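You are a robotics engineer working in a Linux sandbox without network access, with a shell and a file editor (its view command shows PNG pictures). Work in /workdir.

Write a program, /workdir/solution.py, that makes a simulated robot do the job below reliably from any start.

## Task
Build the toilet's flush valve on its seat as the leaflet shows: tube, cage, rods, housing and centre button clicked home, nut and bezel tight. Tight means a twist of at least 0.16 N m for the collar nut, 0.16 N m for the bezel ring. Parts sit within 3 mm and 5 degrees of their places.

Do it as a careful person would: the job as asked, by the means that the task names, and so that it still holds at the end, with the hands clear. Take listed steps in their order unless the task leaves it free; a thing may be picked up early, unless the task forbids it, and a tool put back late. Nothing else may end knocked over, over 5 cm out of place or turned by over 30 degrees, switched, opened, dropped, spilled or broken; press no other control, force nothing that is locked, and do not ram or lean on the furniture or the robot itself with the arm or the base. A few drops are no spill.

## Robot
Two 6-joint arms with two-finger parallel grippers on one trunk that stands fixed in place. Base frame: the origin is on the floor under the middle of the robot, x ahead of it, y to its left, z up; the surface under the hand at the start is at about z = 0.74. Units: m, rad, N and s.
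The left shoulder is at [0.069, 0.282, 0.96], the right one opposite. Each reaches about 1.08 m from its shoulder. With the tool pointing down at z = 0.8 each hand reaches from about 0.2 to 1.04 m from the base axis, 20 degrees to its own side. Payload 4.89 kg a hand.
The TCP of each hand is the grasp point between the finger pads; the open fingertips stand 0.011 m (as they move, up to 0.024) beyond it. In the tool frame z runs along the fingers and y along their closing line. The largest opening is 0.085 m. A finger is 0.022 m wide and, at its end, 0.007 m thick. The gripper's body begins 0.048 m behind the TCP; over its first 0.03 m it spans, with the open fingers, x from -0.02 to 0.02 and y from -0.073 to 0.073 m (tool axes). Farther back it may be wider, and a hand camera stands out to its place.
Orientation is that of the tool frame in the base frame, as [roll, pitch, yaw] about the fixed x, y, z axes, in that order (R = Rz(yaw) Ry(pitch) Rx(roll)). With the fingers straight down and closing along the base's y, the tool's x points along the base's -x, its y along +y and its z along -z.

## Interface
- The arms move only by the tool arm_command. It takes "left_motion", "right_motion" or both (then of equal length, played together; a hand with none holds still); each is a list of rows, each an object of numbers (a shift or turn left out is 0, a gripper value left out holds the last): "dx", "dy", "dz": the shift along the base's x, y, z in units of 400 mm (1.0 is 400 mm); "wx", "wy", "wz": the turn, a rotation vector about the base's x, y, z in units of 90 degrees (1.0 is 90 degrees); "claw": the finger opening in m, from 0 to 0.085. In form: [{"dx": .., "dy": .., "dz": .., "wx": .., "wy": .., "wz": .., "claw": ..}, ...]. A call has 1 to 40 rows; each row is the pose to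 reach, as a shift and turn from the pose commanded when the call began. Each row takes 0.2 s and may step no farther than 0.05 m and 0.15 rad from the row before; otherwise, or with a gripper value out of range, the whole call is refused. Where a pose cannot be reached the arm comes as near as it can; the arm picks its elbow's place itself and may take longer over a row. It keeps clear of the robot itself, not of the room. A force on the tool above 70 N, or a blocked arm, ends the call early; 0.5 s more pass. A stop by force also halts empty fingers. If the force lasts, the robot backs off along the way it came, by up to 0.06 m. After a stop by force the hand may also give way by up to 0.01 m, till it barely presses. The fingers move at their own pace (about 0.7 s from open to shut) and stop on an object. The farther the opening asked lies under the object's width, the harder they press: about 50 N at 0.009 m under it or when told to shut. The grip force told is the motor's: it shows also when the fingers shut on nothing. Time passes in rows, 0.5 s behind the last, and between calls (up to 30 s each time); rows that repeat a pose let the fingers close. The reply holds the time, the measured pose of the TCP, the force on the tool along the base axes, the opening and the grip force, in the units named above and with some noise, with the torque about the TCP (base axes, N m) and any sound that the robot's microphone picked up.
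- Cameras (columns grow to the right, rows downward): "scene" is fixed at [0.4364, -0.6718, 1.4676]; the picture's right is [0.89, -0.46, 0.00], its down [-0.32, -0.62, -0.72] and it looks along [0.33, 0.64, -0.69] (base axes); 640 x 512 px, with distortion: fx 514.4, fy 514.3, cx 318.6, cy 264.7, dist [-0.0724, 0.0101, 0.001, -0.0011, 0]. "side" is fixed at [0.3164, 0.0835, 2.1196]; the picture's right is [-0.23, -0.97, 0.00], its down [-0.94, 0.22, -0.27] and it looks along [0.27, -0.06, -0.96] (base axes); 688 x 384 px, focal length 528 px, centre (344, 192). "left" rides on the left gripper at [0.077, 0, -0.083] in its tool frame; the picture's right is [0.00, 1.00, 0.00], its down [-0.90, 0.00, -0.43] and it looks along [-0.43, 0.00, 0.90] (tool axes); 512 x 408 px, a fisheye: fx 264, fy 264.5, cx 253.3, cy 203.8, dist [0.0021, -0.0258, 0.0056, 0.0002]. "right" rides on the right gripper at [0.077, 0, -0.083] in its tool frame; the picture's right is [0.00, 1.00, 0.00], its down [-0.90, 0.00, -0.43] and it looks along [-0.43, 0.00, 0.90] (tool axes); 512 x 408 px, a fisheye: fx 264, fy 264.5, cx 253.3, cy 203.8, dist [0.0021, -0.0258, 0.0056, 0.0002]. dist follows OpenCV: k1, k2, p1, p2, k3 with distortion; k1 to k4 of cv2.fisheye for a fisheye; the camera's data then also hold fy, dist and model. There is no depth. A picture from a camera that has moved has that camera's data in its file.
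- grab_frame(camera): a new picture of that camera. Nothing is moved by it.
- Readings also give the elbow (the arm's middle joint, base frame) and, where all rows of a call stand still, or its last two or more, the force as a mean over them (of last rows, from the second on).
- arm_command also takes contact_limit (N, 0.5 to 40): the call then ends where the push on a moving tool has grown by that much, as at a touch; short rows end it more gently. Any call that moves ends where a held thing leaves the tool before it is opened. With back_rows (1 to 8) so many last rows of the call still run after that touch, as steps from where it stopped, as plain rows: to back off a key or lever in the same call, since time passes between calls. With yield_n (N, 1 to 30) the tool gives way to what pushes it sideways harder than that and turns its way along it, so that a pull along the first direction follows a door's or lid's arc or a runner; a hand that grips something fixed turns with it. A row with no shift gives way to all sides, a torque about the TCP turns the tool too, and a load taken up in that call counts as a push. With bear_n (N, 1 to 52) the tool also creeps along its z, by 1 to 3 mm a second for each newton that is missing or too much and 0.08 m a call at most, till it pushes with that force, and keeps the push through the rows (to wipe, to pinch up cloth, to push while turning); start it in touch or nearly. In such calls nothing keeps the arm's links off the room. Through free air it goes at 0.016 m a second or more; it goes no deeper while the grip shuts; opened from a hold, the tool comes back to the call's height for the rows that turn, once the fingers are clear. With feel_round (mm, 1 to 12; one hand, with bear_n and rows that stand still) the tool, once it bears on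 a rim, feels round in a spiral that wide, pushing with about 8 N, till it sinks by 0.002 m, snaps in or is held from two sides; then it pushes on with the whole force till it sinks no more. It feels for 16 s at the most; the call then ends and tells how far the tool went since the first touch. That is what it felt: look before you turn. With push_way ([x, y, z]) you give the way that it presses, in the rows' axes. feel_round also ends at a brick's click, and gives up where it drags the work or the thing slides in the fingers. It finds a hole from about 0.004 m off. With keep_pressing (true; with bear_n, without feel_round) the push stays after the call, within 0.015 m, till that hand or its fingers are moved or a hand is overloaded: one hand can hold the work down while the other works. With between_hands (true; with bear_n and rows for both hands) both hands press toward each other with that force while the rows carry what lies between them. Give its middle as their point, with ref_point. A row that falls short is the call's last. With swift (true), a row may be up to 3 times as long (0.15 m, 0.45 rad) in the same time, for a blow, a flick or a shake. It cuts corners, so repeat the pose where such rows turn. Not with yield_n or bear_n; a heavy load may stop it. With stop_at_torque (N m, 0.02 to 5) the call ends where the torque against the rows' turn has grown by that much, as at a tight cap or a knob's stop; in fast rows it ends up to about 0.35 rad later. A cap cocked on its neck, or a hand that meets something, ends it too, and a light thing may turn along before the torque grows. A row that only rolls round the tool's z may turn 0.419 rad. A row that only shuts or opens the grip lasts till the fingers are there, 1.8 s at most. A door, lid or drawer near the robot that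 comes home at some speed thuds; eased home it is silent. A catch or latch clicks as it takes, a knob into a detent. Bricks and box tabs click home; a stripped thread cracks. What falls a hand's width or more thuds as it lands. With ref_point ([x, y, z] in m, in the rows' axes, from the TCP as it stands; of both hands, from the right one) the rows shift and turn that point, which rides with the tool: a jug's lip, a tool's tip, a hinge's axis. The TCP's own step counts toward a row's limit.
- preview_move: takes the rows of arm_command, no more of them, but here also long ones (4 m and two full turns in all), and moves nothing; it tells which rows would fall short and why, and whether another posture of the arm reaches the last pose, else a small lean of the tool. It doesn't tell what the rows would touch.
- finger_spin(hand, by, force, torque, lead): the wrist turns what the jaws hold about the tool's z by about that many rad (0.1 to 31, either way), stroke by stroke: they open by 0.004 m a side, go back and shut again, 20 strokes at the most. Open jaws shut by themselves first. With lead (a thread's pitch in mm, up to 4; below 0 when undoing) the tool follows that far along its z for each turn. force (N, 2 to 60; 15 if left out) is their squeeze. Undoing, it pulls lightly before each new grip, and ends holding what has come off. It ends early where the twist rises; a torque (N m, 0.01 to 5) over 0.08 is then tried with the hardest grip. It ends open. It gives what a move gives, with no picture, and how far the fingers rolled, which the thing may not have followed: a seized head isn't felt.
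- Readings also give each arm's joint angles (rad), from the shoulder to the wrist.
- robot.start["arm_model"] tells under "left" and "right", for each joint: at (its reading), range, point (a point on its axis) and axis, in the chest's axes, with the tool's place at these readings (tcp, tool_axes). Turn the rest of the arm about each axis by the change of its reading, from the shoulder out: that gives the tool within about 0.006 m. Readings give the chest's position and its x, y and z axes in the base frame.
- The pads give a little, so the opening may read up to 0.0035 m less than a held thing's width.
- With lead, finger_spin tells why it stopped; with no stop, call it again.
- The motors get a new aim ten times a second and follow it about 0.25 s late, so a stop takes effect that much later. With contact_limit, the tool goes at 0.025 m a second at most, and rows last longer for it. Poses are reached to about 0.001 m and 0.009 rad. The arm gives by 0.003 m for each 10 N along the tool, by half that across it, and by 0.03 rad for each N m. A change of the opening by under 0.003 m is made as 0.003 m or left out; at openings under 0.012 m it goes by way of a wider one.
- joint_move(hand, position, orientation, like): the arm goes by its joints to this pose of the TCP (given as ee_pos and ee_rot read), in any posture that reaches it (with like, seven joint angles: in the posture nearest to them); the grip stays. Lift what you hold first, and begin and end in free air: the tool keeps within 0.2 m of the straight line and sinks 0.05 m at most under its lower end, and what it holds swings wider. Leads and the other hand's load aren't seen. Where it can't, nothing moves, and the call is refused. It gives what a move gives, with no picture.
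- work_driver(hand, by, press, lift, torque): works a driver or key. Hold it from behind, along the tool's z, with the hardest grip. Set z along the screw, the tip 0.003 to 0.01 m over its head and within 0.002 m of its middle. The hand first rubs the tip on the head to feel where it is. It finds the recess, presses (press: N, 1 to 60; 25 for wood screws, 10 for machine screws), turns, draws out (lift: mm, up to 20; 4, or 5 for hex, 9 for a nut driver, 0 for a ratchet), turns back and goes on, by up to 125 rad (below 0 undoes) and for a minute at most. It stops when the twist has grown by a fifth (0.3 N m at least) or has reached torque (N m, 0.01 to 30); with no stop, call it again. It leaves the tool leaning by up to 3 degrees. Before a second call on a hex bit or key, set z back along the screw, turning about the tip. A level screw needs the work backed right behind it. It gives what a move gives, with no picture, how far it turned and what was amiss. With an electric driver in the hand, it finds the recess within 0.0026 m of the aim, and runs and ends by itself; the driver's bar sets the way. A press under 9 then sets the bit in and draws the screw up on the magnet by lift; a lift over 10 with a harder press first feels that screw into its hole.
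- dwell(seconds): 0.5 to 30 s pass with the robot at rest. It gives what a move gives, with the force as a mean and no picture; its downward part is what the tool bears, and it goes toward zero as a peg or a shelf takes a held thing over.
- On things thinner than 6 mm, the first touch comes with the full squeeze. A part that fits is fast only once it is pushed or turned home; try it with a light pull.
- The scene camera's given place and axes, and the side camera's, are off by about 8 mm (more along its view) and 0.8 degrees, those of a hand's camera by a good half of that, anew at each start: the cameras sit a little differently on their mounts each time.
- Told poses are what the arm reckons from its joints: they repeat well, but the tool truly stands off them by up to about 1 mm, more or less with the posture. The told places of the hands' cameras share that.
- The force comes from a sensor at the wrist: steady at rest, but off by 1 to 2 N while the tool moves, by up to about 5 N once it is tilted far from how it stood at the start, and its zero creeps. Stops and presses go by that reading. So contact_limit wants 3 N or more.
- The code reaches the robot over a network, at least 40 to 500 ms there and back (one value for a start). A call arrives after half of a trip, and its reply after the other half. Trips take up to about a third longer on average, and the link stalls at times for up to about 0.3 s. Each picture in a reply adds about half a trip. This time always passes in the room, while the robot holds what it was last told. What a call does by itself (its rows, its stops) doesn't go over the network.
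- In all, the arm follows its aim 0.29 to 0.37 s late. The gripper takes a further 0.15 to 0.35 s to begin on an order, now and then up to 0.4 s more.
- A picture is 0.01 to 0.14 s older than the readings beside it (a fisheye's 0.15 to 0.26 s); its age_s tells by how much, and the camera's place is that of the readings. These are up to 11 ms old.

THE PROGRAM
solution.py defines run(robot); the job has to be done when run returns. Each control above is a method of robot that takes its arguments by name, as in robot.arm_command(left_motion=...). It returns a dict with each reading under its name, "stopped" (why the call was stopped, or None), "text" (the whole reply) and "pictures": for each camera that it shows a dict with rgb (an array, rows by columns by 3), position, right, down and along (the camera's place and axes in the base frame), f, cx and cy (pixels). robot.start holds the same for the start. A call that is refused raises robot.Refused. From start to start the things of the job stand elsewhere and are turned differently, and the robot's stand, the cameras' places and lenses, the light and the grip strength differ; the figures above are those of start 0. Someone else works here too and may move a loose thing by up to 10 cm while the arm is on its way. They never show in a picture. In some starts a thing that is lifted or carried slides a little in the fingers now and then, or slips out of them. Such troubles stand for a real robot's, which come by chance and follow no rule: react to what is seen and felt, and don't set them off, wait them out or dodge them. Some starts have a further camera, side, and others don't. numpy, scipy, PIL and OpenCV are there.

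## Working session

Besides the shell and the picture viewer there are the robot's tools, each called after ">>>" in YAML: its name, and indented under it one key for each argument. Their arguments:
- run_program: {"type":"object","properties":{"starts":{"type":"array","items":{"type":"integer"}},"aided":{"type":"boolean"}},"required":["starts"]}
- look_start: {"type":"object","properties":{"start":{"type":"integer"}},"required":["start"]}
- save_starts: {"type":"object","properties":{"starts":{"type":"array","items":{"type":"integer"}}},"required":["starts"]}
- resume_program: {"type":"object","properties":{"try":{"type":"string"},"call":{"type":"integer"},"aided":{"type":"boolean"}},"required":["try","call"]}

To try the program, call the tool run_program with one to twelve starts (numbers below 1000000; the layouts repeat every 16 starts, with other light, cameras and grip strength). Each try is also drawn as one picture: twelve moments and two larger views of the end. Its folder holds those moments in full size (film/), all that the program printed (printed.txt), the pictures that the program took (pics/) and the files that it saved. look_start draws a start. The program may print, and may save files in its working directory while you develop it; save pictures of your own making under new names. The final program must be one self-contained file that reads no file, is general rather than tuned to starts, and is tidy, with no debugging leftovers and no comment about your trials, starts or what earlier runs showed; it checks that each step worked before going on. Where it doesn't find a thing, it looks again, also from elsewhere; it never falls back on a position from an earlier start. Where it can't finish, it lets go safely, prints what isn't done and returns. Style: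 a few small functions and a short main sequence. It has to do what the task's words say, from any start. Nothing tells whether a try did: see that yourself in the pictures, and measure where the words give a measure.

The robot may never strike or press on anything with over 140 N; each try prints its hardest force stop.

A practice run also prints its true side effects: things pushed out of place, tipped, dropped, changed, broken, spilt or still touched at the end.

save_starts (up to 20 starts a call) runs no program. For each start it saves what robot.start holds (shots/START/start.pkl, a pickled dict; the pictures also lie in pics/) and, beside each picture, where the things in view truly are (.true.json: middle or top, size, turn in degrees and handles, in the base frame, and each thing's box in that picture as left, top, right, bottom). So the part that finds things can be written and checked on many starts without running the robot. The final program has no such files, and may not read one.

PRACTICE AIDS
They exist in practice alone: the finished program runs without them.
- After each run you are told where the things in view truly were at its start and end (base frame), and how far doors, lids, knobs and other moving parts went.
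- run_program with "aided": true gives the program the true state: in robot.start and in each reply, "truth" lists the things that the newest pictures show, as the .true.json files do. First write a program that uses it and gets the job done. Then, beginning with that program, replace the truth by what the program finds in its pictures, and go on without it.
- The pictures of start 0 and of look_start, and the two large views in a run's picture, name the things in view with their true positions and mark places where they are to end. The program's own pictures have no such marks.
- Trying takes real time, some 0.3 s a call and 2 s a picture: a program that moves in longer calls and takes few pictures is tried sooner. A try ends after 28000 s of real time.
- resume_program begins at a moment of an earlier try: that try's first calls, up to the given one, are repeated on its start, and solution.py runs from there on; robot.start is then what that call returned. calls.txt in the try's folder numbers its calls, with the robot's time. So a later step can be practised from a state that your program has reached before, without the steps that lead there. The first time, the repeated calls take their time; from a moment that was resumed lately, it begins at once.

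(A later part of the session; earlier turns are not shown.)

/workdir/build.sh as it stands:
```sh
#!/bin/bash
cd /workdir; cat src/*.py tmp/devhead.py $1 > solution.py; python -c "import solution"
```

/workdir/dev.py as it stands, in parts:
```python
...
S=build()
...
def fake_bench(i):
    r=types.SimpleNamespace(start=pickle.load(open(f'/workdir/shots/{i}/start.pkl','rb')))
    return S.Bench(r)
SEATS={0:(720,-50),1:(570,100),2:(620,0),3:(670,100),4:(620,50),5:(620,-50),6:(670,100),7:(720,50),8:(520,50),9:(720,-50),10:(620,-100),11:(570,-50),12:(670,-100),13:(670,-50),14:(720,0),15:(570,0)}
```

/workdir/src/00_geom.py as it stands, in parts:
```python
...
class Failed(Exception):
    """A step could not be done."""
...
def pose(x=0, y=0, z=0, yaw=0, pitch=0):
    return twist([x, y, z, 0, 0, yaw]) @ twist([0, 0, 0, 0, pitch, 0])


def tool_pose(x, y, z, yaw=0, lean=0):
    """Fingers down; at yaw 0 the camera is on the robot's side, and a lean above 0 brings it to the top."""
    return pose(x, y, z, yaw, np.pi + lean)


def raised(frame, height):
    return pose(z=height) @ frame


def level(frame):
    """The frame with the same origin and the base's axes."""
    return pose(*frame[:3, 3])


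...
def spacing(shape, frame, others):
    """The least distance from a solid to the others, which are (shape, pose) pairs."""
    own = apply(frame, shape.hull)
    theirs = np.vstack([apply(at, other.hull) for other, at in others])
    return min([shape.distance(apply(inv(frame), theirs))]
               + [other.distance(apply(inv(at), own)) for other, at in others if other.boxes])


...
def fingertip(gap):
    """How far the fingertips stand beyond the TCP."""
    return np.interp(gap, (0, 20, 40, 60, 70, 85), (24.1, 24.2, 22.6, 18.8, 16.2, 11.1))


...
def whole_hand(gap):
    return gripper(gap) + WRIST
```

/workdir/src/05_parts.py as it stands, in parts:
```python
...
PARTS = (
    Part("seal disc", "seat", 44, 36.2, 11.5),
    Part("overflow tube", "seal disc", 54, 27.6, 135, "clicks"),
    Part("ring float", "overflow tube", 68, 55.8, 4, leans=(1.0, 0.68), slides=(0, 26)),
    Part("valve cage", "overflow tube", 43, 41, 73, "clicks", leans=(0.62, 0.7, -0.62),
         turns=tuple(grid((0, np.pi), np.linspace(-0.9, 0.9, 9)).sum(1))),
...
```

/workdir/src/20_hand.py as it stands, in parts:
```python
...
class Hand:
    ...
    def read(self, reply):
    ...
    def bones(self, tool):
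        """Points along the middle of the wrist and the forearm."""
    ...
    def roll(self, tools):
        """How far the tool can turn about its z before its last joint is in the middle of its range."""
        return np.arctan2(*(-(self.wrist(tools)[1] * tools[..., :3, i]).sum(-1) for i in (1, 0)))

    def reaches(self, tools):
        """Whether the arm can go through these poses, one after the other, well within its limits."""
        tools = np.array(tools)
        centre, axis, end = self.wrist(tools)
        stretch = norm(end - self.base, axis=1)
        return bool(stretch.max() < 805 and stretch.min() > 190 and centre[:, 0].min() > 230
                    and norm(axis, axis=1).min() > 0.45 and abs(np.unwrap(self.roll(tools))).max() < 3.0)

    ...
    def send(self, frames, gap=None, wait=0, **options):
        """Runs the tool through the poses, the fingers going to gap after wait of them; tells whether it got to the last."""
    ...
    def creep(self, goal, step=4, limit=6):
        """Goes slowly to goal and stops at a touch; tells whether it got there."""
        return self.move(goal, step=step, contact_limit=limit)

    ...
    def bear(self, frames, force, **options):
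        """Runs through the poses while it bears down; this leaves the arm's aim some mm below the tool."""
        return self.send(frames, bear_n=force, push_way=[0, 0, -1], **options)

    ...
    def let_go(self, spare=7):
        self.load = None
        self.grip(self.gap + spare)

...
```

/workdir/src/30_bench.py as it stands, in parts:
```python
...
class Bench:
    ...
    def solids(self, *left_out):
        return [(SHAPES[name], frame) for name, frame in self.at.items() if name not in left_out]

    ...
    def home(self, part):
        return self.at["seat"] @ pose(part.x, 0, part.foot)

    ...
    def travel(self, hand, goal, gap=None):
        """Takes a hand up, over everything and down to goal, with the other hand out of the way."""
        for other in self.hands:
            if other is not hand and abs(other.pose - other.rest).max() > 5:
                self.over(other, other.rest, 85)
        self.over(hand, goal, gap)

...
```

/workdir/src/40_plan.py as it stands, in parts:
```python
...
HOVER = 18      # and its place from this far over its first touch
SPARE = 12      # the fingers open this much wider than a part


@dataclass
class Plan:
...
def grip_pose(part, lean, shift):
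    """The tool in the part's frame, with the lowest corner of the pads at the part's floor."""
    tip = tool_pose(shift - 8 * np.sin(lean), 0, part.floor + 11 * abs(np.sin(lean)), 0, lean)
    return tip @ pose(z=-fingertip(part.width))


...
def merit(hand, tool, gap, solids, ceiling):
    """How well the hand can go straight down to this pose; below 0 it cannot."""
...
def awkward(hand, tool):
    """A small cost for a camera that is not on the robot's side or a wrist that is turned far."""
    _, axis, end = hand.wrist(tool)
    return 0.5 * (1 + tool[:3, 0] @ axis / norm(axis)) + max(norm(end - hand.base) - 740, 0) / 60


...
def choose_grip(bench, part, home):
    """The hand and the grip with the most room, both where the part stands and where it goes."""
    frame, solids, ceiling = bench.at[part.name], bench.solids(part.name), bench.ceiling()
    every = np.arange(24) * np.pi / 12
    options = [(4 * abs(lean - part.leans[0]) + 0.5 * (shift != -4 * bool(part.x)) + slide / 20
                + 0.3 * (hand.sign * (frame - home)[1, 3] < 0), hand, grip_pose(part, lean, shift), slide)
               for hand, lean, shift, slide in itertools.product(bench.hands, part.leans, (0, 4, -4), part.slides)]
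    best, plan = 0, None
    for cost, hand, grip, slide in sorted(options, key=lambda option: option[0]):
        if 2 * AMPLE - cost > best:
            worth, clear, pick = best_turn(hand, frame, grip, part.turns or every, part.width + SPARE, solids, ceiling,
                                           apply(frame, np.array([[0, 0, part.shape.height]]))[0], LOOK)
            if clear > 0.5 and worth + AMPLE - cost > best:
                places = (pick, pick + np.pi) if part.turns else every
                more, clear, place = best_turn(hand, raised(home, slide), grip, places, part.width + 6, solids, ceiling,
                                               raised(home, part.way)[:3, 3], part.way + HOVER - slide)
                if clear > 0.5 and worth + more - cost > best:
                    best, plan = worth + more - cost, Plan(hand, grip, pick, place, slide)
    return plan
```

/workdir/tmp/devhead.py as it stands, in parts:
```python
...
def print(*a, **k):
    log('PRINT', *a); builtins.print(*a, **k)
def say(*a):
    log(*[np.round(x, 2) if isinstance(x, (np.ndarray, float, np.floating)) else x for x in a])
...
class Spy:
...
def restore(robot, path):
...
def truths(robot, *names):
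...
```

>>> run_program:
  starts: [0,1,3,6,8,9]

```text
start 0: the program ran to its end; ended at 407 s after 108 calls; force stops 0; side effects: dual float is still touched; picture: runs/023_start0/film.png
truly, at the start (base frame, m): seal disc middle [0.607, 0.266, 0.752], turned -152.0 degrees; ring float middle [0.705, 0.381, 0.755], turned -63.0 degrees; stop collar middle [0.716, 0.216, 0.748], turned -1.0 degrees; small float middle [0.727, 0.297, 0.756], turned -145.0 degrees; slider weight middle [0.921, -0.013, 0.751], turned -13.0 degrees; top bridge middle [0.654, -0.363, 0.745], turned -90.0 degrees; ring button middle [0.699, -0.199, 0.754], turned -159.0 degrees; overflow tube middle [0.854, 0.23, 0.83], turned -118.0 degrees; valve cage middle [0.592, -0.041, 0.786], turned -168.0 degrees; guide rod middle [0.832, 0.188, 0.787], turned -118.0 degrees; guide rod middle [0.812, 0.151, 0.787], turned -118.0 degrees; collar nut middle [0.556, -0.288, 0.746], turned 149.0 degrees; button housing middle [0.906, -0.25, 0.756], turned 161.0 degrees; centre button middle [0.928, -0.168, 0.75], turned 60.0 degrees; bezel ring middle [0.849, -0.133, 0.747], turned 38.0 degrees
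truly, at the end (base frame, m): seal disc middle [0.72, -0.05, 0.796], turned -143.0 degrees; ring float middle [0.721, -0.049, 0.823], turned -44.0 degrees; stop collar middle [0.716, 0.216, 0.748], turned -1.0 degrees; small float middle [0.727, 0.297, 0.756], turned -145.0 degrees; slider weight middle [0.921, -0.013, 0.751], turned -13.0 degrees; top bridge middle [0.654, -0.363, 0.745], turned -90.0 degrees; ring button middle [0.699, -0.199, 0.754], turned -159.0 degrees; overflow tube middle [0.72, -0.05, 0.878], turned -111.0 degrees; valve cage middle [0.592, -0.041, 0.786], turned -168.0 degrees; guide rod middle [0.832, 0.188, 0.787], turned -118.0 degrees; guide rod middle [0.812, 0.151, 0.787], turned -118.0 degrees; collar nut middle [0.556, -0.288, 0.746], turned 149.0 degrees; button housing middle [0.906, -0.25, 0.756], turned 161.0 degrees; centre button middle [0.928, -0.168, 0.75], turned 60.0 degrees; bezel ring middle [0.849, -0.133, 0.747], turned 38.0 degrees; parts holder middle [0.835, 0.193, 0.751], turned -118.0 degrees
the ring float does not go down; looking again
Stopped: the ring float does not go down. Not done: ring float, valve cage, first rod, second rod, slider weight, stop collar, small float, top bridge, collar nut, button housing, ring button, centre button, bezel ring.

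start 1: the program ran to its end; ended at 373 s after 100 calls; force stops 0; side effects: dual float is still touched; picture: runs/023_start1/film.png
truly, at the start (base frame, m): seal disc middle [0.469, 0.324, 0.752], turned 92.0 degrees; ring float middle [0.659, 0.191, 0.755], turned -168.0 degrees; stop collar middle [0.85, 0.345, 0.748], turned 127.0 degrees; small float middle [0.673, 0.292, 0.756], turned 114.0 degrees; slider weight middle [0.488, 0.445, 0.751], turned -157.0 degrees; top bridge middle [0.502, -0.018, 0.745], turned 137.0 degrees; ring button middle [0.422, -0.248, 0.754], turned 174.0 degrees; overflow tube middle [0.582, 0.476, 0.83], turned -74.0 degrees; valve cage middle [0.569, 0.296, 0.786], turned -89.0 degrees; guide rod middle [0.595, 0.43, 0.787], turned -74.0 degrees; guide rod middle [0.607, 0.39, 0.787], turned -74.0 degrees; collar nut middle [0.45, 0.206, 0.746], turned -108.0 degrees; button housing middle [0.663, 0.093, 0.756], turned 82.0 degrees; centre button middle [0.4, -0.041, 0.75], turned -23.0 degrees; bezel ring middle [0.571, -0.124, 0.747], turned -161.0 degrees; parts holder middle [0.593, 0.436, 0.751], turned -74.0 degrees
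truly, at the end (base frame, m): seal disc middle [0.57, 0.099, 0.796], turned 111.0 degrees; ring float middle [0.569, 0.098, 0.823], turned 135.0 degrees; stop collar middle [0.85, 0.345, 0.748], turned 127.0 degrees; small float middle [0.673, 0.292, 0.756], turned 114.0 degrees; slider weight middle [0.488, 0.445, 0.751], turned -157.0 degrees; top bridge middle [0.502, -0.018, 0.745], turned 137.0 degrees; ring button middle [0.422, -0.248, 0.754], turned 174.0 degrees; overflow tube middle [0.57, 0.098, 0.878], turned -70.0 degrees; valve cage middle [0.569, 0.296, 0.786], turned -89.0 degrees; guide rod middle [0.595, 0.43, 0.787], turned -74.0 degrees; guide rod middle [0.607, 0.39, 0.787], turned -74.0 degrees; collar nut middle [0.45, 0.206, 0.746], turned -108.0 degrees; button housing middle [0.663, 0.093, 0.756], turned 82.0 degrees; centre button middle [0.4, -0.041, 0.75], turned -23.0 degrees; bezel ring middle [0.571, -0.124, 0.747], turned -161.0 degrees; parts holder middle [0.593, 0.436, 0.751], turned -74.0 degrees
the ring float does not go down; looking again
Stopped: the ring float does not go down. Not done: ring float, valve cage, first rod, second rod, slider weight, stop collar, small float, top bridge, collar nut, button housing, ring button, centre button, bezel ring.

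start 3: the program ran to its end; ended at 1299 s after 369 calls; force stops 0; side effects: dual small is still touched; picture: runs/023_start3/film.png
truly, at the start (base frame, m): seal disc middle [0.549, -0.04, 0.752], turned -158.0 degrees; ring float middle [0.718, 0.287, 0.755], turned -103.0 degrees; stop collar middle [0.551, 0.28, 0.748], turned -79.0 degrees; small float middle [0.504, 0.352, 0.756], turned -31.0 degrees; slider weight middle [0.799, 0.266, 0.751], turned -178.0 degrees; top bridge middle [0.735, -0.287, 0.745], turned -42.0 degrees; ring button middle [0.537, -0.191, 0.754], turned -44.0 degrees; overflow tube middle [0.786, 0.446, 0.83], turned -86.0 degrees; valve cage middle [0.54, 0.133, 0.786], turned 91.0 degrees; guide rod middle [0.789, 0.398, 0.787], turned -86.0 degrees; guide rod middle [0.792, 0.356, 0.787], turned -86.0 degrees; collar nut middle [0.771, 0.001, 0.746], turned -144.0 degrees; button housing middle [0.824, 0.167, 0.756], turned -165.0 degrees; centre button middle [0.796, -0.067, 0.75], turned -161.0 degrees; bezel ring middle [0.643, -0.166, 0.747], turned -14.0 degrees; parts holder middle [0.789, 0.404, 0.751], turned -86.0 degrees
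truly, at the end (base frame, m): seal disc middle [0.67, 0.099, 0.796], turned -154.0 degrees; ring float middle [0.67, 0.099, 0.823], turned -179.0 degrees; stop collar middle [0.669, 0.137, 0.875], turned -154.0 degrees; small float middle [0.669, 0.137, 0.899], turned -122.0 degrees; slider weight middle [0.671, 0.063, 0.878], turned -104.0 degrees; top bridge middle [0.67, 0.1, 0.931], turned 91.0 degrees; ring button middle [0.67, 0.099, 0.98], turned -30.0 degrees; overflow tube middle [0.67, 0.099, 0.878], turned 110.0 degrees; valve cage middle [0.67, 0.1, 0.829], turned 92.0 degrees; guide rod middle [0.671, 0.063, 0.899], turned -17.0 degrees; guide rod middle [0.669, 0.137, 0.899], turned 149.0 degrees; collar nut middle [0.67, 0.099, 0.942], turned 118.0 degrees; button housing middle [0.67, 0.099, 0.966], turned -165.0 degrees; centre button middle [0.796, -0.067, 0.776], turned 173.0 degrees; bezel ring middle [0.643, -0.166, 0.747], turned -14.0 degrees; leaflet middle [1.034, 0.036, 0.873], turned -92.0 degrees
the seal disc was not gripped; looking again
the right hand could not get where it had to; looking again
Stopped: the right hand could not get where it had to. Not done: centre button, bezel ring.

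start 6: the program ran to its end; ended at 563 s after 167 calls; force stops 0; side effects: dual weight is still touched; picture: runs/023_start6/film.png
truly, at the start (base frame, m): seal disc middle [0.91, 0.394, 0.752], turned -76.0 degrees; ring float middle [0.623, 0.269, 0.755], turned 120.0 degrees; stop collar middle [0.535, 0.415, 0.748], turned -53.0 degrees; small float middle [0.817, 0.193, 0.756], turned -114.0 degrees; slider weight middle [0.566, 0.536, 0.751], turned -124.0 degrees; top bridge middle [0.555, -0.097, 0.745], turned 81.0 degrees; ring button middle [0.543, 0.064, 0.754], turned 125.0 degrees; overflow tube middle [0.765, 0.384, 0.83], turned -70.0 degrees; valve cage middle [0.816, 0.084, 0.786], turned -13.0 degrees; guide rod middle [0.782, 0.339, 0.787], turned -70.0 degrees; guide rod middle [0.796, 0.3, 0.787], turned -70.0 degrees; collar nut middle [0.587, -0.216, 0.746], turned 27.0 degrees; button housing middle [0.758, -0.028, 0.756], turned -87.0 degrees; centre button middle [0.816, -0.167, 0.75], turned -146.0 degrees; bezel ring middle [0.523, 0.155, 0.747], turned -73.0 degrees; parts holder middle [0.779, 0.345, 0.751], turned -70.0 degrees
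truly, at the end (base frame, m): seal disc middle [0.669, 0.101, 0.796], turned -82.0 degrees; ring float middle [0.669, 0.101, 0.823], turned 118.0 degrees; stop collar middle [0.535, 0.415, 0.748], turned -53.0 degrees; small float middle [0.817, 0.193, 0.756], turned -114.0 degrees; slider weight middle [0.668, 0.065, 0.878], turned -77.0 degrees; top bridge middle [0.555, -0.097, 0.745], turned 81.0 degrees; ring button middle [0.543, 0.064, 0.754], turned 125.0 degrees; overflow tube middle [0.669, 0.101, 0.878], turned -80.0 degrees; valve cage middle [0.669, 0.101, 0.829], turned -90.0 degrees; guide rod middle [0.668, 0.065, 0.899], turned 66.0 degrees; guide rod middle [0.669, 0.138, 0.899], turned -107.0 degrees; collar nut middle [0.587, -0.216, 0.746], turned 27.0 degrees; button housing middle [0.758, -0.028, 0.756], turned -87.0 degrees; centre button middle [0.816, -0.167, 0.75], turned -146.0 degrees; bezel ring middle [0.523, 0.155, 0.747], turned -73.0 degrees; parts holder middle [0.779, 0.345, 0.751], turned -70.0 degrees
the slider weight does not go down; looking again
Stopped: the slider weight does not go down. Not done: slider weight, stop collar, small float, top bridge, collar nut, button housing, ring button, centre button, bezel ring.

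start 8: the program ran to its end; ended at 356 s after 101 calls; force stops 0; side effects: dual float is still touched; picture: runs/023_start8/film.png
truly, at the start (base frame, m): seal disc middle [0.398, 0.092, 0.752], turned -160.0 degrees; ring float middle [0.412, 0.527, 0.755], turned 48.0 degrees; stop collar middle [0.49, 0.503, 0.748], turned -151.0 degrees; small float middle [0.451, 0.365, 0.756], turned -64.0 degrees; slider weight middle [0.341, 0.267, 0.751], turned -152.0 degrees; top bridge middle [0.55, -0.342, 0.745], turned 75.0 degrees; ring button middle [0.406, -0.09, 0.754], turned -154.0 degrees; overflow tube middle [0.706, 0.247, 0.83], turned -109.0 degrees; valve cage middle [0.424, 0.247, 0.786], turned -91.0 degrees; guide rod middle [0.69, 0.202, 0.787], turned -109.0 degrees; guide rod middle [0.676, 0.162, 0.787], turned -109.0 degrees; collar nut middle [0.71, 0.06, 0.746], turned -64.0 degrees; button housing middle [0.503, -0.169, 0.756], turned 80.0 degrees; centre button middle [0.387, -0.203, 0.75], turned 113.0 degrees; bezel ring middle [0.663, -0.068, 0.747], turned -13.0 degrees; parts holder middle [0.692, 0.207, 0.751], turned -109.0 degrees
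truly, at the end (base frame, m): seal disc middle [0.519, 0.05, 0.797], turned -132.0 degrees; ring float middle [0.518, 0.051, 0.824], turned -25.0 degrees; stop collar middle [0.49, 0.503, 0.748], turned -151.0 degrees; small float middle [0.451, 0.365, 0.756], turned -64.0 degrees; slider weight middle [0.341, 0.267, 0.751], turned -152.0 degrees; top bridge middle [0.55, -0.342, 0.745], turned 75.0 degrees; ring button middle [0.406, -0.09, 0.754], turned -154.0 degrees; overflow tube middle [0.518, 0.051, 0.879], turned -106.0 degrees; valve cage middle [0.424, 0.247, 0.786], turned -91.0 degrees; guide rod middle [0.69, 0.202, 0.787], turned -109.0 degrees; guide rod middle [0.676, 0.162, 0.787], turned -109.0 degrees; collar nut middle [0.71, 0.06, 0.746], turned -64.0 degrees; button housing middle [0.503, -0.169, 0.756], turned 80.0 degrees; centre button middle [0.387, -0.203, 0.75], turned 113.0 degrees; bezel ring middle [0.663, -0.068, 0.747], turned -13.0 degrees; parts holder middle [0.692, 0.207, 0.751], turned -109.0 degrees
the ring float does not go down; looking again
Stopped: the ring float does not go down. Not done: ring float, valve cage, first rod, second rod, slider weight, stop collar, small float, top bridge, collar nut, button housing, ring button, centre button, bezel ring.

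start 9: the program ran to its end; ended at 864 s after 266 calls; force stops 0; side effects: none; picture: runs/023_start9/film.png
truly, at the start (base frame, m): seal disc middle [0.583, 0.05, 0.752], turned 159.0 degrees; ring float middle [0.805, 0.112, 0.755], turned 37.0 degrees; stop collar middle [0.789, 0.299, 0.748], turned 106.0 degrees; small float middle [0.547, 0.189, 0.756], turned -37.0 degrees; slider weight middle [0.581, 0.25, 0.751], turned -162.0 degrees; top bridge middle [0.674, -0.224, 0.745], turned 101.0 degrees; ring button middle [0.697, -0.347, 0.754], turned -144.0 degrees; overflow tube middle [0.71, 0.244, 0.83], turned -121.0 degrees; valve cage middle [0.863, -0.008, 0.786], turned 112.0 degrees; guide rod middle [0.685, 0.203, 0.787], turned -121.0 degrees; guide rod middle [0.663, 0.167, 0.787], turned -121.0 degrees; collar nut middle [0.582, -0.112, 0.746], turned -26.0 degrees; button housing middle [0.753, -0.187, 0.756], turned -159.0 degrees; centre button middle [0.875, -0.367, 0.75], turned -136.0 degrees; bezel ring middle [0.853, -0.234, 0.747], turned 175.0 degrees; parts holder middle [0.688, 0.208, 0.751], turned -121.0 degrees
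truly, at the end (base frame, m): seal disc middle [0.721, -0.05, 0.796], turned 25.0 degrees; ring float middle [0.721, -0.051, 0.823], turned -80.0 degrees; stop collar middle [0.72, -0.013, 0.875], turned 31.0 degrees; small float middle [0.72, -0.013, 0.899], turned -97.0 degrees; slider weight middle [0.72, -0.087, 0.878], turned -133.0 degrees; top bridge middle [0.72, -0.05, 0.931], turned -91.0 degrees; ring button middle [0.697, -0.347, 0.754], turned -144.0 degrees; overflow tube middle [0.721, -0.05, 0.878], turned 163.0 degrees; valve cage middle [0.72, -0.05, 0.829], turned 90.0 degrees; guide rod middle [0.72, -0.087, 0.899], turned -45.0 degrees; guide rod middle [0.72, -0.013, 0.899], turned 163.0 degrees; collar nut middle [0.721, -0.05, 0.942], turned -43.0 degrees; button housing middle [0.753, -0.187, 0.756], turned -159.0 degrees; centre button middle [0.875, -0.367, 0.75], turned -136.0 degrees; bezel ring middle [0.853, -0.234, 0.747], turned 175.0 degrees; parts holder middle [0.688, 0.208, 0.751], turned -121.0 degrees
the collar nut does not come tight; looking again
Stopped: the collar nut does not come tight. Not done: button housing, ring button, centre button, bezel ring.
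```

```bash
cd /workdir; for s in 0 1 8; do echo "== $s"; grep -v CHECK runs/023_start$s/log.txt | sed -n '/ring float [lr]/,$p' | cut -c1-170 | head -12; done; echo == 6; grep -v CHECK runs/023_start6/log.txt | sed -n '/slider weight [lr]/,$p' | cut -c1-200 | head -14; echo == 9;  grep -v CHECK runs/023_start9/log.txt | sed -n '/collar nut [lr]/,$p' | cut -c1-200 | tail -15
```

```text
== 0
[88] ring float left lean 1.0 slide 0
[91] #13 spot ring float fit=0.61 moved=[1.35 0.48 0.04]
[96] #14 held ring float fit=[0.67 0.67] moved=[ 0.9  -0.15 -0.67] tilt=[ 1.  7. -0.]
[96] #15 mate overflow tube fit=0.55 moved=[ 0.28  0.49 -0.  ] tilt=[ 0. -0. -0.]
[98] #16 held ring float fit=[0.66 0.66] moved=[ 0.02 -0.   -0.03] tilt=[ 1.  0. -0.]
[98] #17 mate overflow tube fit=0.6 moved=[ 0.19  0.38 -0.  ] tilt=[ 0. -0. -0.]
[101] down [-0.15 -0.32  2.22] [ 3.6 -2.   1.8]
[102] [724.9 -38.7 833. ] F [ 5.3 -1.8  8.5] gap 55.5 38.7 the left tool went since the first touch: [-0.0001, 0.0025, 0.0003]
[103] down [-0.83  0.36  2.4 ] [ 3.8 -2.8  2.2]
[104] [727.3 -40.2 832.6] F [ 1.6 -1.7  7.7] gap 55.5 39.3 the left tool went since the first touch: [0.0038, -0.0011, -0.0006]
[105] down [-0.13  0.17  1.92] [ 3.1 -2.4  1.9]
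[106] [728.4 -41.1 832.9] F [-8.1  1.7 12.3] gap 55.5 38.7 the left tool went since the first touch: [0.001, -0.0009, 0.0004]
== 1
[81] ring float left lean 1.0 slide 0
[83] #13 spot ring float fit=0.6 moved=[0.98 0.83 0.05]
[88] #14 held ring float fit=[0.61 0.62] moved=[ 2.25 -0.13 -0.5 ] tilt=[-0.  4.  0.]
[88] #15 mate overflow tube fit=0.2 moved=[ 0.47 -0.48 -0.  ] tilt=[ 1. -1. -0.]
[90] #16 held ring float fit=[0.63 0.62] moved=[ 0.02  0.   -0.1 ] tilt=[-0. -2.  0.]
[90] #17 mate overflow tube fit=0.57 moved=[ 0.57 -1.14 -0.  ] tilt=[-0. -0. -0.]
[93] down [-0.57 -0.54  2.  ] [-0.4  0.8 -0.4]
[94] [580.8  99.8 831.7] F [-1.8  1.4  4.5] gap 55.1 55.3 the left tool went since the first touch: [0.0006, 0.0012, 0.0001]
[95] down [ 0.21 -0.21  2.25] [-1.3  1.9 -1. ]
[96] [580.5 102.  832.2] F [ 0.1  0.3 -0.3] gap 55.1 55.8 the left tool went since the first touch: [-0.0003, 0.0022, 0.0004] | stopped in row 5 (left hand): it sank and 
[97] down [ 0.08 -0.21  2.46] [-0.5  0.5 -0.8]
[98] [578.6 101.  832.4] F [ 8.9 -0.6  6.8] gap 55.1 55.4 the left tool went since the first touch: [-0.0021, -0.0005, 0.0005]
== 8
[81] ring float left lean 1.0 slide 0
[84] #13 spot ring float fit=0.6 moved=[1.49 0.68 0.05]
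[89] #14 held ring float fit=[0.53 0.53] moved=[ 1.6  -0.41 -0.46] tilt=[0. 7. 0.]
[89] #15 mate overflow tube fit=0.25 moved=[-0.37 -0.81  0.  ] tilt=[-0. -0.  0.]
[91] #16 held ring float fit=[0.53 0.48] moved=[ 0.29 -0.06 -0.24] tilt=[0. 1. 0.]
[91] #17 mate overflow tube fit=0.56 moved=[ 0.97  0.03 -0.01] tilt=[-0. -0.  0.]
[94] down [-0.57  0.13  2.11] [1.  1.7 1. ]
[95] [528.6  48.7 832.6] F [ 11.8 -10.9   8.8] gap 55.9 38.4 the left tool went since the first touch: [-0.0012, 0.0011, 0.0009]
[96] down [ 0.2  -0.13  2.32] [3.  0.5 0.8]
[97] [532.5  48.1 832.2] F [-2.1  0.5 10. ] gap 55.9 37.6 the left tool went since the first touch: [0.0032, -0.0004, -0.0002]
[98] down [-0.03 -0.24  2.31] [-1.   0.   2.4]
[99] [529.3  49.  832.2] F [2.2 1.  0. ] gap 55.9 37.9 the left tool went since the first touch: [-0.0034, 0.0007, 0.0004] | stopped in row 5 (left hand): it sank and bea
== 6
[149] slider weight left lean 0.0 slide 0
[151] #37 spot slider weight fit=0.54 moved=[ 0.15 -0.11  0.01]
[156] #38 held slider weight fit=[0.47 0.46] moved=[-0.08 -0.4  -0.63] tilt=[-0. -7.  0.]
[156] #39 mate second rod fit=0.31 moved=[ 1.56 -0.88 -0.  ] tilt=[-1. -2. -0.]
[158] #40 held slider weight fit=[0.49 0.48] moved=[ 0.1  -0.04 -0.29] tilt=[-0. -5.  0.]
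[158] #41 mate second rod fit=0.25 moved=[1.47 0.32 0.  ] tilt=[-0. -2.  0.]
[160] down [ 0.24 -0.22  2.7 ] [0.  0.3 2.2]
[161]   >> heard: pop
[161] [668.8  59.3 900.9] F [ 0.8 -0.1  1.4] gap 28.4 60.2 the left tool went since the first touch: [-0.001, 0.0003, 0.0] | heard: pop | stopped in row 5 (left hand): it sank and bears again, or is h
[162]   >> heard: snap
[162] down [ 0.   -0.3   2.32] [ 0.3 -0.2  1.3]
[163] [669.8  59.3 900.9] F [ 0.3 -0.1  1.8] gap 28.4 59.8 the left tool went since the first touch: [0.0009, 0.0003, 0.0] | stopped in row 5 (left hand): it sank and bears again, or is held from two 
[164] down [-0.1  -0.1   2.33] [ 0.  -0.4  1.4]
[165]   >> heard: pop
== 9
[218] down [-0.25 -0.26  7.39] [ 1.  -0.7  1.1]
[221] #66 check collar nut fit=0.38 moved=[-0.18 -0.28  4.23]
[225] stroke False 4.98 -2.74 [-2.6 -2.6 20.5] 0.02 []
[230] stroke False 3.58 -2.75 [ 0.2 -4.3 20.8] 0.02 []
[235] stroke False 1.88 -2.75 [-2.5 -1.8 18.9] 0.02 []
[240] stroke False -0.82 -2.74 [-0.6 -1.3 18.1] 0.09 []
[245] stroke False -5.12 -2.75 [ 1.5  0.  20.6] 0.07 []
[250]   >> heard: pop
[250] stroke True -5.62 -0.28 [1.5 0.6 2.5] -0.04 ['heard: pop']
[251]   >> heard: snap
[255] stroke False -1.12 0.58 [ 1.7 -1.2 19.6] 0.04 []
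[260] stroke False -5.12 -2.74 [ 1.8 -0.9 18.8] 0.04 []
[265] stroke True -0.82 2.33 [ 1.1 -1.2  1.6] -0.03 []
[266] PRINT the collar nut does not come tight; looking again
[266] PRINT Stopped: the collar nut does not come tight. Not done: button housing, ring button, centre button, bezel ring.
```

```bash
cd /workdir && grep -h "stroke \|>>\|PRINT\|press\|top " runs/023_start3/log.txt | grep -v CHECK | cut -c1-130 | paste -sd'|' | sed 's/  >> heard://g'; tail -7 runs/023_start3/log.txt | cut -c1-200; grep -B3 -A1 "not gripped" runs/023_start3/log.txt | cut -c1-200; grep -h ">>\|press\|top " runs/023_start9/log.txt | grep -v CHECK | cut -c1-130 | paste -sd'|' | sed 's/  >> heard://g'
cat > tmp/main1.py <<'E'

def run(robot):
    robot = Spy(robot)
    bench, ex = restore(robot, '/workdir/runs/023_start9/state_235.pkl')
    hand = [h for h in bench.hands if h.side == ex['side']][0]; home = ex['home']
    N = ('collar nut', 'overflow tube', 'top bridge')
    truths(robot, *N)
    hand.let_go(12); hand.send([raised(hand.pose, 40)] * 3)
    tool = level(home) @ tool_pose(0, 0, 12) @ pose(z=-fingertip(30))
    tool = tool @ pose(yaw=hand.roll(tool) - 2.8)
    bench.travel(hand, raised(tool, 25), 30); hand.creep(raised(tool, -4), 3); say((hand.pose - tool)[:3, 3], hand.gap)
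    for f, t, n in [(30, .2, 20), (30, .2, 10), (30, .25, 8), (30, .3, 8), (40, .25, 8), (40, .3, 8), (40, .35, 8), (50, .3, 8), (50, .35, 8), (50, .4, 8), (50, .5, 8)]:
        a = hand.roll(hand.pose)
        if a < -2.2: break
        rows = [hand.pose @ pose(yaw=0.06 * i) for i in range(0, n)]
        done = hand.bear(rows[:1] * 4 + rows, f, stop_at_torque=t)
        say(f, t, 'STOP' if not done else '', (hand.pose - tool)[:3, 3], hand.force, hand.reply[hand.side + '_wrist_torque'][2], a - hand.roll(hand.pose), hand.gap)
        truths(robot, *N)
E
./build.sh tmp/main1.py
```

```text
[55] PRINT the seal disc was not gripped; looking again|[83] {'seat': [670, 99, 740], 'leaflet': [937, 40, 740], 'top bridge': [735, -288, 740], 'seal disc': [503, -123, 740], 'small flo|[110] press 22 [2.25 0.36 2.52] [0.6 0.2 2.1] 0|[111] press 30 [ 3.44 -0.75 -2.07] [ 0.4 -0.1 29.3] 0|[117] top overflow tube 28 [ 0.31 -0.97  0.1 ] [0.3 0.3 3.5] 1|[118]  snap|[118] top overflow tube 40 [ 0.71 -0.47 -1.2 ] [0.1 1.  4.2] 0|[151] press 22 [0.08 0.51 2.48] [-0.1  1.3  0.9] 0|[152]  snap|[152] press 30 [ 0.42  0.69 -1.42] [-3.3  2.8  1.7] -1|[169]  snap|[169] press 22 [-0.24 -0.36 -0.24] [-0.6 -0.3  1.2] -1|[186] press 22 [1.59 0.35 1.3 ] [0.3 0.5 2.5] 0|[187]  snap|[187] press 30 [ 1.69  0.02 -3.98] [-5.   3.1 28.5] -1|[204] stop collar left lean 0.2 slide 0|[206] #44 spot stop collar fit=0.62 moved=[ 0.02 -0.28  0.01]|[211] #45 held stop collar fit=[0.41 0.35] moved=[ 0.34 -0.22  0.12] tilt=[-0. -2. -0.]|[213] #47 held stop collar fit=[0.37 0.4 ] moved=[-0.02 -0.04 -0.15] tilt=[ 0. -5. -0.]|[220] #49 check stop collar fit=0.53 moved=[-0.28  0.05 -1.3 ]|[232]  pop|[239]  snap|[239] top first rod 28 [ 0.47  0.35 -3.8 ] [-1.7  1.9  4.6] 0|[240] top bridge right lean 0.0 slide 0|[243] #56 spot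 top bridge fit=0.8 moved=[0.44 0.44 0.04]|[248] #57 held top bridge fit=[0.72 0.72] moved=[ 0.54  0.25 -0.65] tilt=[-0.  1. -0.]|[250] #59 held top bridge fit=[0.71 0.71] moved=[ 0.03  0.01 -0.04] tilt=[0. 1. 0.]|[252]  pop|[255] #61 check top bridge fit=0.6 moved=[-0.12  0.47  0.38]|[259] top overflow tube 28 [ 0.21  0.53 -1.3 ] [-1.1  1.3  4.3] 1|[260] top overflow tube 40 [ 0.31  0.33 -1.2 ] [-1.5  1.4  3.9] 1|[261] top overflow tube 52 [ 0.31  0.73 -1.6 ] [-8.6  4.5 52.5] 1|[266] top second rod 28 [ 0.34  0.02 -3.23] [-0.9 -0.9  5. ] 1|[267] top second rod 40 [ 1.34  0.12 -2.93] [-3.4 -1.4  6. ] 1|[268] top second rod 52 [ 1.64  0.52 -3.63] [-6.4 -5.3 51.6] 1|[273]  snap|[273] top first rod 28 [-0.49  0.57 -4.4 ] [-0.7  0.7  5. ] 0|[293] stroke False 4.15 -2.75 [ 0.1  0.6 19.3] 0.07 []|[298] stroke False 2.75 -2.75 [-0.3 -0.7 18.8] 0.06 []|[303] stroke False 0.55 -2.74 [-1.7 -2.5 20. ] 0.07 []|[308] stroke True 0.55 0.44 [ 0.3 -0.9  3.2] 0.01 []|[313] stroke False -1.65 0.58 [ 0.1 -0.6 21. ] 0.07 []|[318] stroke False -5.95 -2.74 [-1.2 -0.7 21.3] 0.17 []|[323] stroke True -0.55 2.38 [ 0.2 -1.   2. ] 0.0 []|[328] stroke True -2.25 2.05 [ 0.  -1.2  2.9] 0.02 []|[344]  snap|[344] press 22 [ 1.02 -0.21  0.  ] [0.1 0.6 1.1] -1|[369] PRINT the right hand could not get where it had to; looking again|[369] PRINT Stopped: the right hand could not get where it had to. Not done: centre button, bezel ring.
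[361] down [0.71 0.98 1.5 ] [ 0.6 -1.   1.8]
[364] #80 check ring button fit=0.35 moved=[-0.14  0.46 -0.94]
[364] CHECKPOINT before centre button
[364] centre button right lean 1.35 slide 0
[366] #81 spot centre button fit=0.56 moved=[1.68 1.82 0.  ]
[369] PRINT the right hand could not get where it had to; looking again
[369] PRINT Stopped: the right hand could not get where it had to. Not done: centre button, bezel ring.
[51] CHECKPOINT before seal disc
[51] seal disc right lean 0.0 slide 0
[53] #1 spot seal disc fit=0.75 moved=[0.08 0.47 0.02]
[55] PRINT the seal disc was not gripped; looking again
[83] {'seat': [670, 99, 740], 'leaflet': [937, 40, 740], 'top bridge': [735, -288, 740], 'seal disc': [503, -123, 740], 'small float': [505, 352, 740], 'slider weight': [799, 267, 740], 'ring float': 
[78]  snap|[78] press 22 [ 0.31 -0.62  2.29] [-0.3  0.3  1.3] -1|[111] press 22 [ 0.38 -0.5   2.99] [ 0.9 -0.2  2.1] 0|[112]  snap|[112] press 30 [ 0.16 -0.91  1.46] [ 0.5 -0.4  2.1] -1|[128]  snap|[143]  snap|[143] press 22 [0.52 0.1  0.63] [-1.1  1.2  0. ] -1|[162] stop collar left lean 0.2 slide 0|[165] #43 spot stop collar fit=0.52 moved=[-0.15  0.05  0.01]|[170] #44 held stop collar fit=[0.3  0.31] moved=[-0.24  0.1  -0.1 ] tilt=[ 0. -9.  0.]|[172] #46 held stop collar fit=[0.33 0.31] moved=[-0.02  0.06 -0.02] tilt=[ 0. -9. -0.]|[177] #48 check stop collar fit=0.52 moved=[ 0.38  0.06 -0.39]|[191] top bridge right lean 0.0 slide 0|[194] #55 spot top bridge fit=0.73 moved=[0.44 0.3  0.03]|[200] #56 held top bridge fit=[0.67 0.66] moved=[ 0.    0.38 -0.88] tilt=[ 0. -3.  0.]|[202] #58 held top bridge fit=[0.66 0.66] moved=[-0.03  0.01  0.01] tilt=[ 0. -0. -0.]|[207] #60 check top bridge fit=0.59 moved=[0.16 0.04 0.43]|[250]  pop|[251]  snap
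```

>>> resume_program:
  try: "023_start9"
  call: 235
  aided: true

```text
start 9: the program ran to its end; ended at 791 s after 28 calls; force stops 0; side effects: dual tube is still touched; dual nut is still touched; picture: runs/024_start9/film.png
truly, at the start (base frame, m): seal disc middle [0.583, 0.05, 0.752], turned 159.0 degrees; ring float middle [0.805, 0.112, 0.755], turned 37.0 degrees; stop collar middle [0.789, 0.299, 0.748], turned 106.0 degrees; small float middle [0.547, 0.189, 0.756], turned -37.0 degrees; slider weight middle [0.581, 0.25, 0.751], turned -162.0 degrees; top bridge middle [0.674, -0.224, 0.745], turned 101.0 degrees; ring button middle [0.697, -0.347, 0.754], turned -144.0 degrees; overflow tube middle [0.71, 0.244, 0.83], turned -121.0 degrees; valve cage middle [0.863, -0.008, 0.786], turned 112.0 degrees; guide rod middle [0.685, 0.203, 0.787], turned -121.0 degrees; guide rod middle [0.663, 0.167, 0.787], turned -121.0 degrees; collar nut middle [0.582, -0.112, 0.746], turned -26.0 degrees; button housing middle [0.753, -0.187, 0.756], turned -159.0 degrees; centre button middle [0.875, -0.367, 0.75], turned -136.0 degrees; bezel ring middle [0.853, -0.234, 0.747], turned 175.0 degrees; parts holder middle [0.688, 0.208, 0.751], turned -121.0 degrees
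truly, at the end (base frame, m): seal disc middle [0.721, -0.049, 0.796], turned 151.0 degrees; ring float middle [0.721, -0.049, 0.823], turned 1.0 degrees; stop collar middle [0.72, -0.013, 0.875], turned 31.0 degrees; small float middle [0.72, -0.013, 0.899], turned -97.0 degrees; slider weight middle [0.72, -0.087, 0.878], turned -133.0 degrees; top bridge middle [0.72, -0.05, 0.931], turned -90.0 degrees; ring button middle [0.697, -0.347, 0.754], turned -144.0 degrees; overflow tube middle [0.721, -0.049, 0.878], turned 174.0 degrees; valve cage middle [0.72, -0.05, 0.829], turned 90.0 degrees; guide rod middle [0.72, -0.087, 0.899], turned -45.0 degrees; guide rod middle [0.72, -0.013, 0.899], turned 164.0 degrees; collar nut middle [0.721, -0.049, 0.942], turned -32.0 degrees; button housing middle [0.753, -0.187, 0.756], turned -159.0 degrees; centre button middle [0.875, -0.367, 0.75], turned -136.0 degrees; bezel ring middle [0.853, -0.234, 0.747], turned 175.0 degrees; parts holder middle [0.688, 0.208, 0.751], turned -121.0 degrees
```

```bash
cd /workdir && cat runs/024_start9/log.txt | cut -c1-150
```

```text
[236] coll 0.943 131.0 ; over 0.878 -151.0 ; top  0.931 -90.0
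[241] [-0.68  0.44  1.2 ] 29.7
[242] 30 0.2  [0.42 1.54 0.5 ] [-2.1 -0.4 30.1] 0.01 1.15 30.7
[243] coll 0.942 66.0 ; over 0.878 -151.0 ; top  0.931 -90.0
[244] 30 0.2  [0.62 1.54 0.4 ] [ 0.2  0.8 29.7] 0.02 0.54 30.7
[245] coll 0.942 35.0 ; over 0.878 -151.0 ; top  0.931 -90.0
[246] 30 0.25  [1.02 0.84 0.3 ] [ 1.5  0.3 29.8] 0.04 0.42 30.7
[247] coll 0.942 12.0 ; over 0.878 -156.0 ; top  0.931 -90.0
[248] 30 0.3  [1.32 0.34 0.2 ] [ 1.9  0.3 29.5] 0.07 0.41 30.7
[249] coll 0.942 -12.0 ; over 0.878 -170.0 ; top  0.931 -90.0
[250] 40 0.25 STOP [2.52 0.54 0.6 ] [ 0.7 -1.2  4.4] -0.06 0.05 27.7
[251] coll 0.942 -13.0 ; over 0.878 -170.0 ; top  0.931 -90.0
[252] 40 0.3 STOP [2.92 0.84 0.6 ] [ 0.4 -2.9  3.9] -0.07 0.05 27.7
[253] coll 0.942 -16.0 ; over 0.878 -172.0 ; top  0.931 -90.0
[254] 40 0.35 STOP [3.02 1.04 0.6 ] [ 0.5 -2.4  4.3] -0.03 0.06 27.7
[255] coll 0.942 -20.0 ; over 0.878 -174.0 ; top  0.931 -90.0
[256] 50 0.3 STOP [3.02 1.04 0.6 ] [ 1.  -1.7  5.6] -0.08 0.04 27.7
[257] coll 0.942 -22.0 ; over 0.878 -176.0 ; top  0.931 -90.0
[258] 50 0.35 STOP [2.52 1.44 0.7 ] [ 0.3 -2.3  5. ] -0.08 0.03 27.7
[259] coll 0.942 -24.0 ; over 0.878 -178.0 ; top  0.931 -90.0
[260] 50 0.4 STOP [2.62 1.54 0.8 ] [ 0.2 -2.3  5.1] -0.09 0.04 28.1
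[261] coll 0.942 -26.0 ; over 0.878 180.0 ; top  0.931 -90.0
[262] 50 0.5 STOP [2.72 1.64 0.7 ] [ 0.6 -2.2  5.2] -0.05 0.1 28.1
[263] coll 0.942 -32.0 ; over 0.878 174.0 ; top  0.931 -90.0
```

```bash
cd /workdir
python - <<'E'
p='src/40_plan.py'; s=open(p).read()
s+='''

def choose_pair(bench, still, turning):
    """A hand and pose that hold one built part from the side, and a hand and pose that turn another from above."""
    ceiling, options = bench.ceiling(), []
    for (holder, turner), lean, turn in itertools.product((bench.hands, bench.hands[::-1]), (np.pi / 2, -np.pi / 2), EVERY):
        side = bench.home(still) @ pose(yaw=turn) @ grip_pose(still, lean, 0)
        for quarter in (np.pi / 2, -np.pi / 2):
            top = bench.home(turning) @ pose(yaw=turn + quarter) @ grip_pose(turning, 0, 0)
            ends = [top @ pose(yaw=angle) for angle in (-SWING, SWING)]
            if holder.reaches([side]) and turner.reaches(ends):
                apart = norm(holder.bones(side)[:, None] - turner.bones(top), axis=-1).min()
                beside = [(whole_hand(round(still.width)), side)]
                clear = min(merit(holder, side, still.width + SPARE, bench.solids(still.name, "bezel ring"), ceiling),
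                            *(spacing(whole_hand(round(turning.width) + 6), end, beside) for end in ends))
                options.append((min(clear, 3) + min(apart, 260) / 50 - awkward(holder, side), clear, holder, side, turner, top))
    options = [option for option in options if option[1] > 0]
    if not options:
        raise Failed(f"the {still.name} cannot be held")
    say("pair", [(round(o[0], 1), round(o[1], 1), o[2].side, np.round(o[3][:3, 2], 2), round(o[3][2, 0])) for o in sorted(options, key=lambda o: -o[0])[:3]])
    return max(options, key=lambda option: option[0])[2:]
'''
s=s.replace('''SPARE = 12      # the fingers open this much wider than a part
''','''SPARE = 12      # the fingers open this much wider than a part
SWING = 0.17    # a hand turns this far each way beside the one that holds the work
EVERY = np.arange(24) * np.pi / 12
''').replace("    every = np.arange(24) * np.pi / 12\n","").replace("or every","or EVERY").replace("else every","else EVERY")
open(p,'w').write(s)
E
cat > tmp/pair.py <<'E'
import sys; sys.path.insert(0,'/workdir')
from dev import *
S.say=print
P={p.name:p for p in S.PARTS}
for i in map(int,sys.argv[1:]):
    b=fake_bench(i); b.at['seat']=S.pose(*SEATS[i],740,np.pi/2); b.at['leaflet']=S.pose(SEATS[i][0]+230,SEATS[i][1],740,0,.52)
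    for p in S.PARTS[:11]: b.at[p.name]=b.home(p)
    t=time.time()
    try: S.choose_pair(b,P['collar nut'],S.replace(P['overflow tube'],floor=156))
    except S.Failed as e: print(e)
    for p in S.PARTS: b.at[p.name]=b.home(p)
    try: S.choose_pair(b,S.replace(P['button housing'],floor=-2),P['bezel ring'])
    except S.Failed as e: print(e)
    print(i,SEATS[i],time.time()-t)
E
python tmp/pair.py 9 8 10 3 7 2>&1 | sed 's/np.float64//g; s/array//g'
```

```text
pair [((6.6), (1.4), 'left', ([ 1., -0.,  0.]), -1), ((6.6), (1.4), 'left', ([ 1., -0.,  0.]), -1), ((6.6), (1.4), 'right', ([ 1., -0.,  0.]), -1)]
pair [((8.2), (3.0), 'left', ([ 0.5 , -0.87,  0.  ]), -1), ((8.2), (3.0), 'left', ([ 0.87, -0.5 ,  0.  ]), -1), ((8.2), (3.0), 'left', ([ 0.87, -0.5 ,  0.  ]), -1)]
9 (720, -50) 0.2531583309173584
pair [((6.6), (1.4), 'right', ([ 1., -0.,  0.]), -1), ((6.6), (1.4), 'right', ([ 1., -0.,  0.]), -1), ((6.2), (1.4), 'left', ([ 1., -0.,  0.]), -1)]
pair [((8.2), (3.0), 'left', ([-0.87, -0.5 , -0.  ]), 1), ((8.2), (3.0), 'left', ([-0.87, -0.5 , -0.  ]), 1), ((8.2), (3.0), 'left', ([-0.5 , -0.87, -0.  ]), 1)]
8 (520, 50) 0.31450581550598145
pair [((6.6), (1.4), 'left', ([ 1., -0.,  0.]), -1), ((6.6), (1.4), 'left', ([ 1., -0.,  0.]), -1), ((6.6), (1.4), 'right', ([ 1., -0.,  0.]), -1)]
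pair [((8.2), (3.0), 'left', ([ 0.26, -0.97,  0.  ]), -1), ((8.2), (3.0), 'left', ([ 0.5 , -0.87,  0.  ]), -1), ((8.2), (3.0), 'left', ([ 0.87, -0.5 ,  0.  ]), -1)]
10 (620, -100) 0.2556920051574707
pair [((6.6), (1.4), 'left', ([ 1., -0.,  0.]), -1), ((6.6), (1.4), 'left', ([ 1., -0.,  0.]), -1), ((6.6), (1.4), 'right', ([ 1., -0.,  0.]), -1)]
pair [((8.2), (3.0), 'left', ([-0.5 , -0.87, -0.  ]), 1), ((8.2), (3.0), 'left', ([-0.5 , -0.87, -0.  ]), 1), ((8.2), (3.0), 'left', ([ 0.87, -0.5 ,  0.  ]), -1)]
3 (670, 100) 0.24338221549987793
pair [((6.6), (1.4), 'left', ([ 1., -0.,  0.]), -1), ((6.6), (1.4), 'left', ([ 1., -0.,  0.]), -1), ((6.6), (1.4), 'right', ([ 1., -0.,  0.]), -1)]
pair [((8.2), (3.0), 'left', ([ 0.5 , -0.87,  0.  ]), -1), ((8.2), (3.0), 'left', ([ 0.87, -0.5 ,  0.  ]), -1), ((8.2), (3.0), 'left', ([ 0.87, -0.5 ,  0.  ]), -1)]
7 (720, 50) 0.23442840576171875
```

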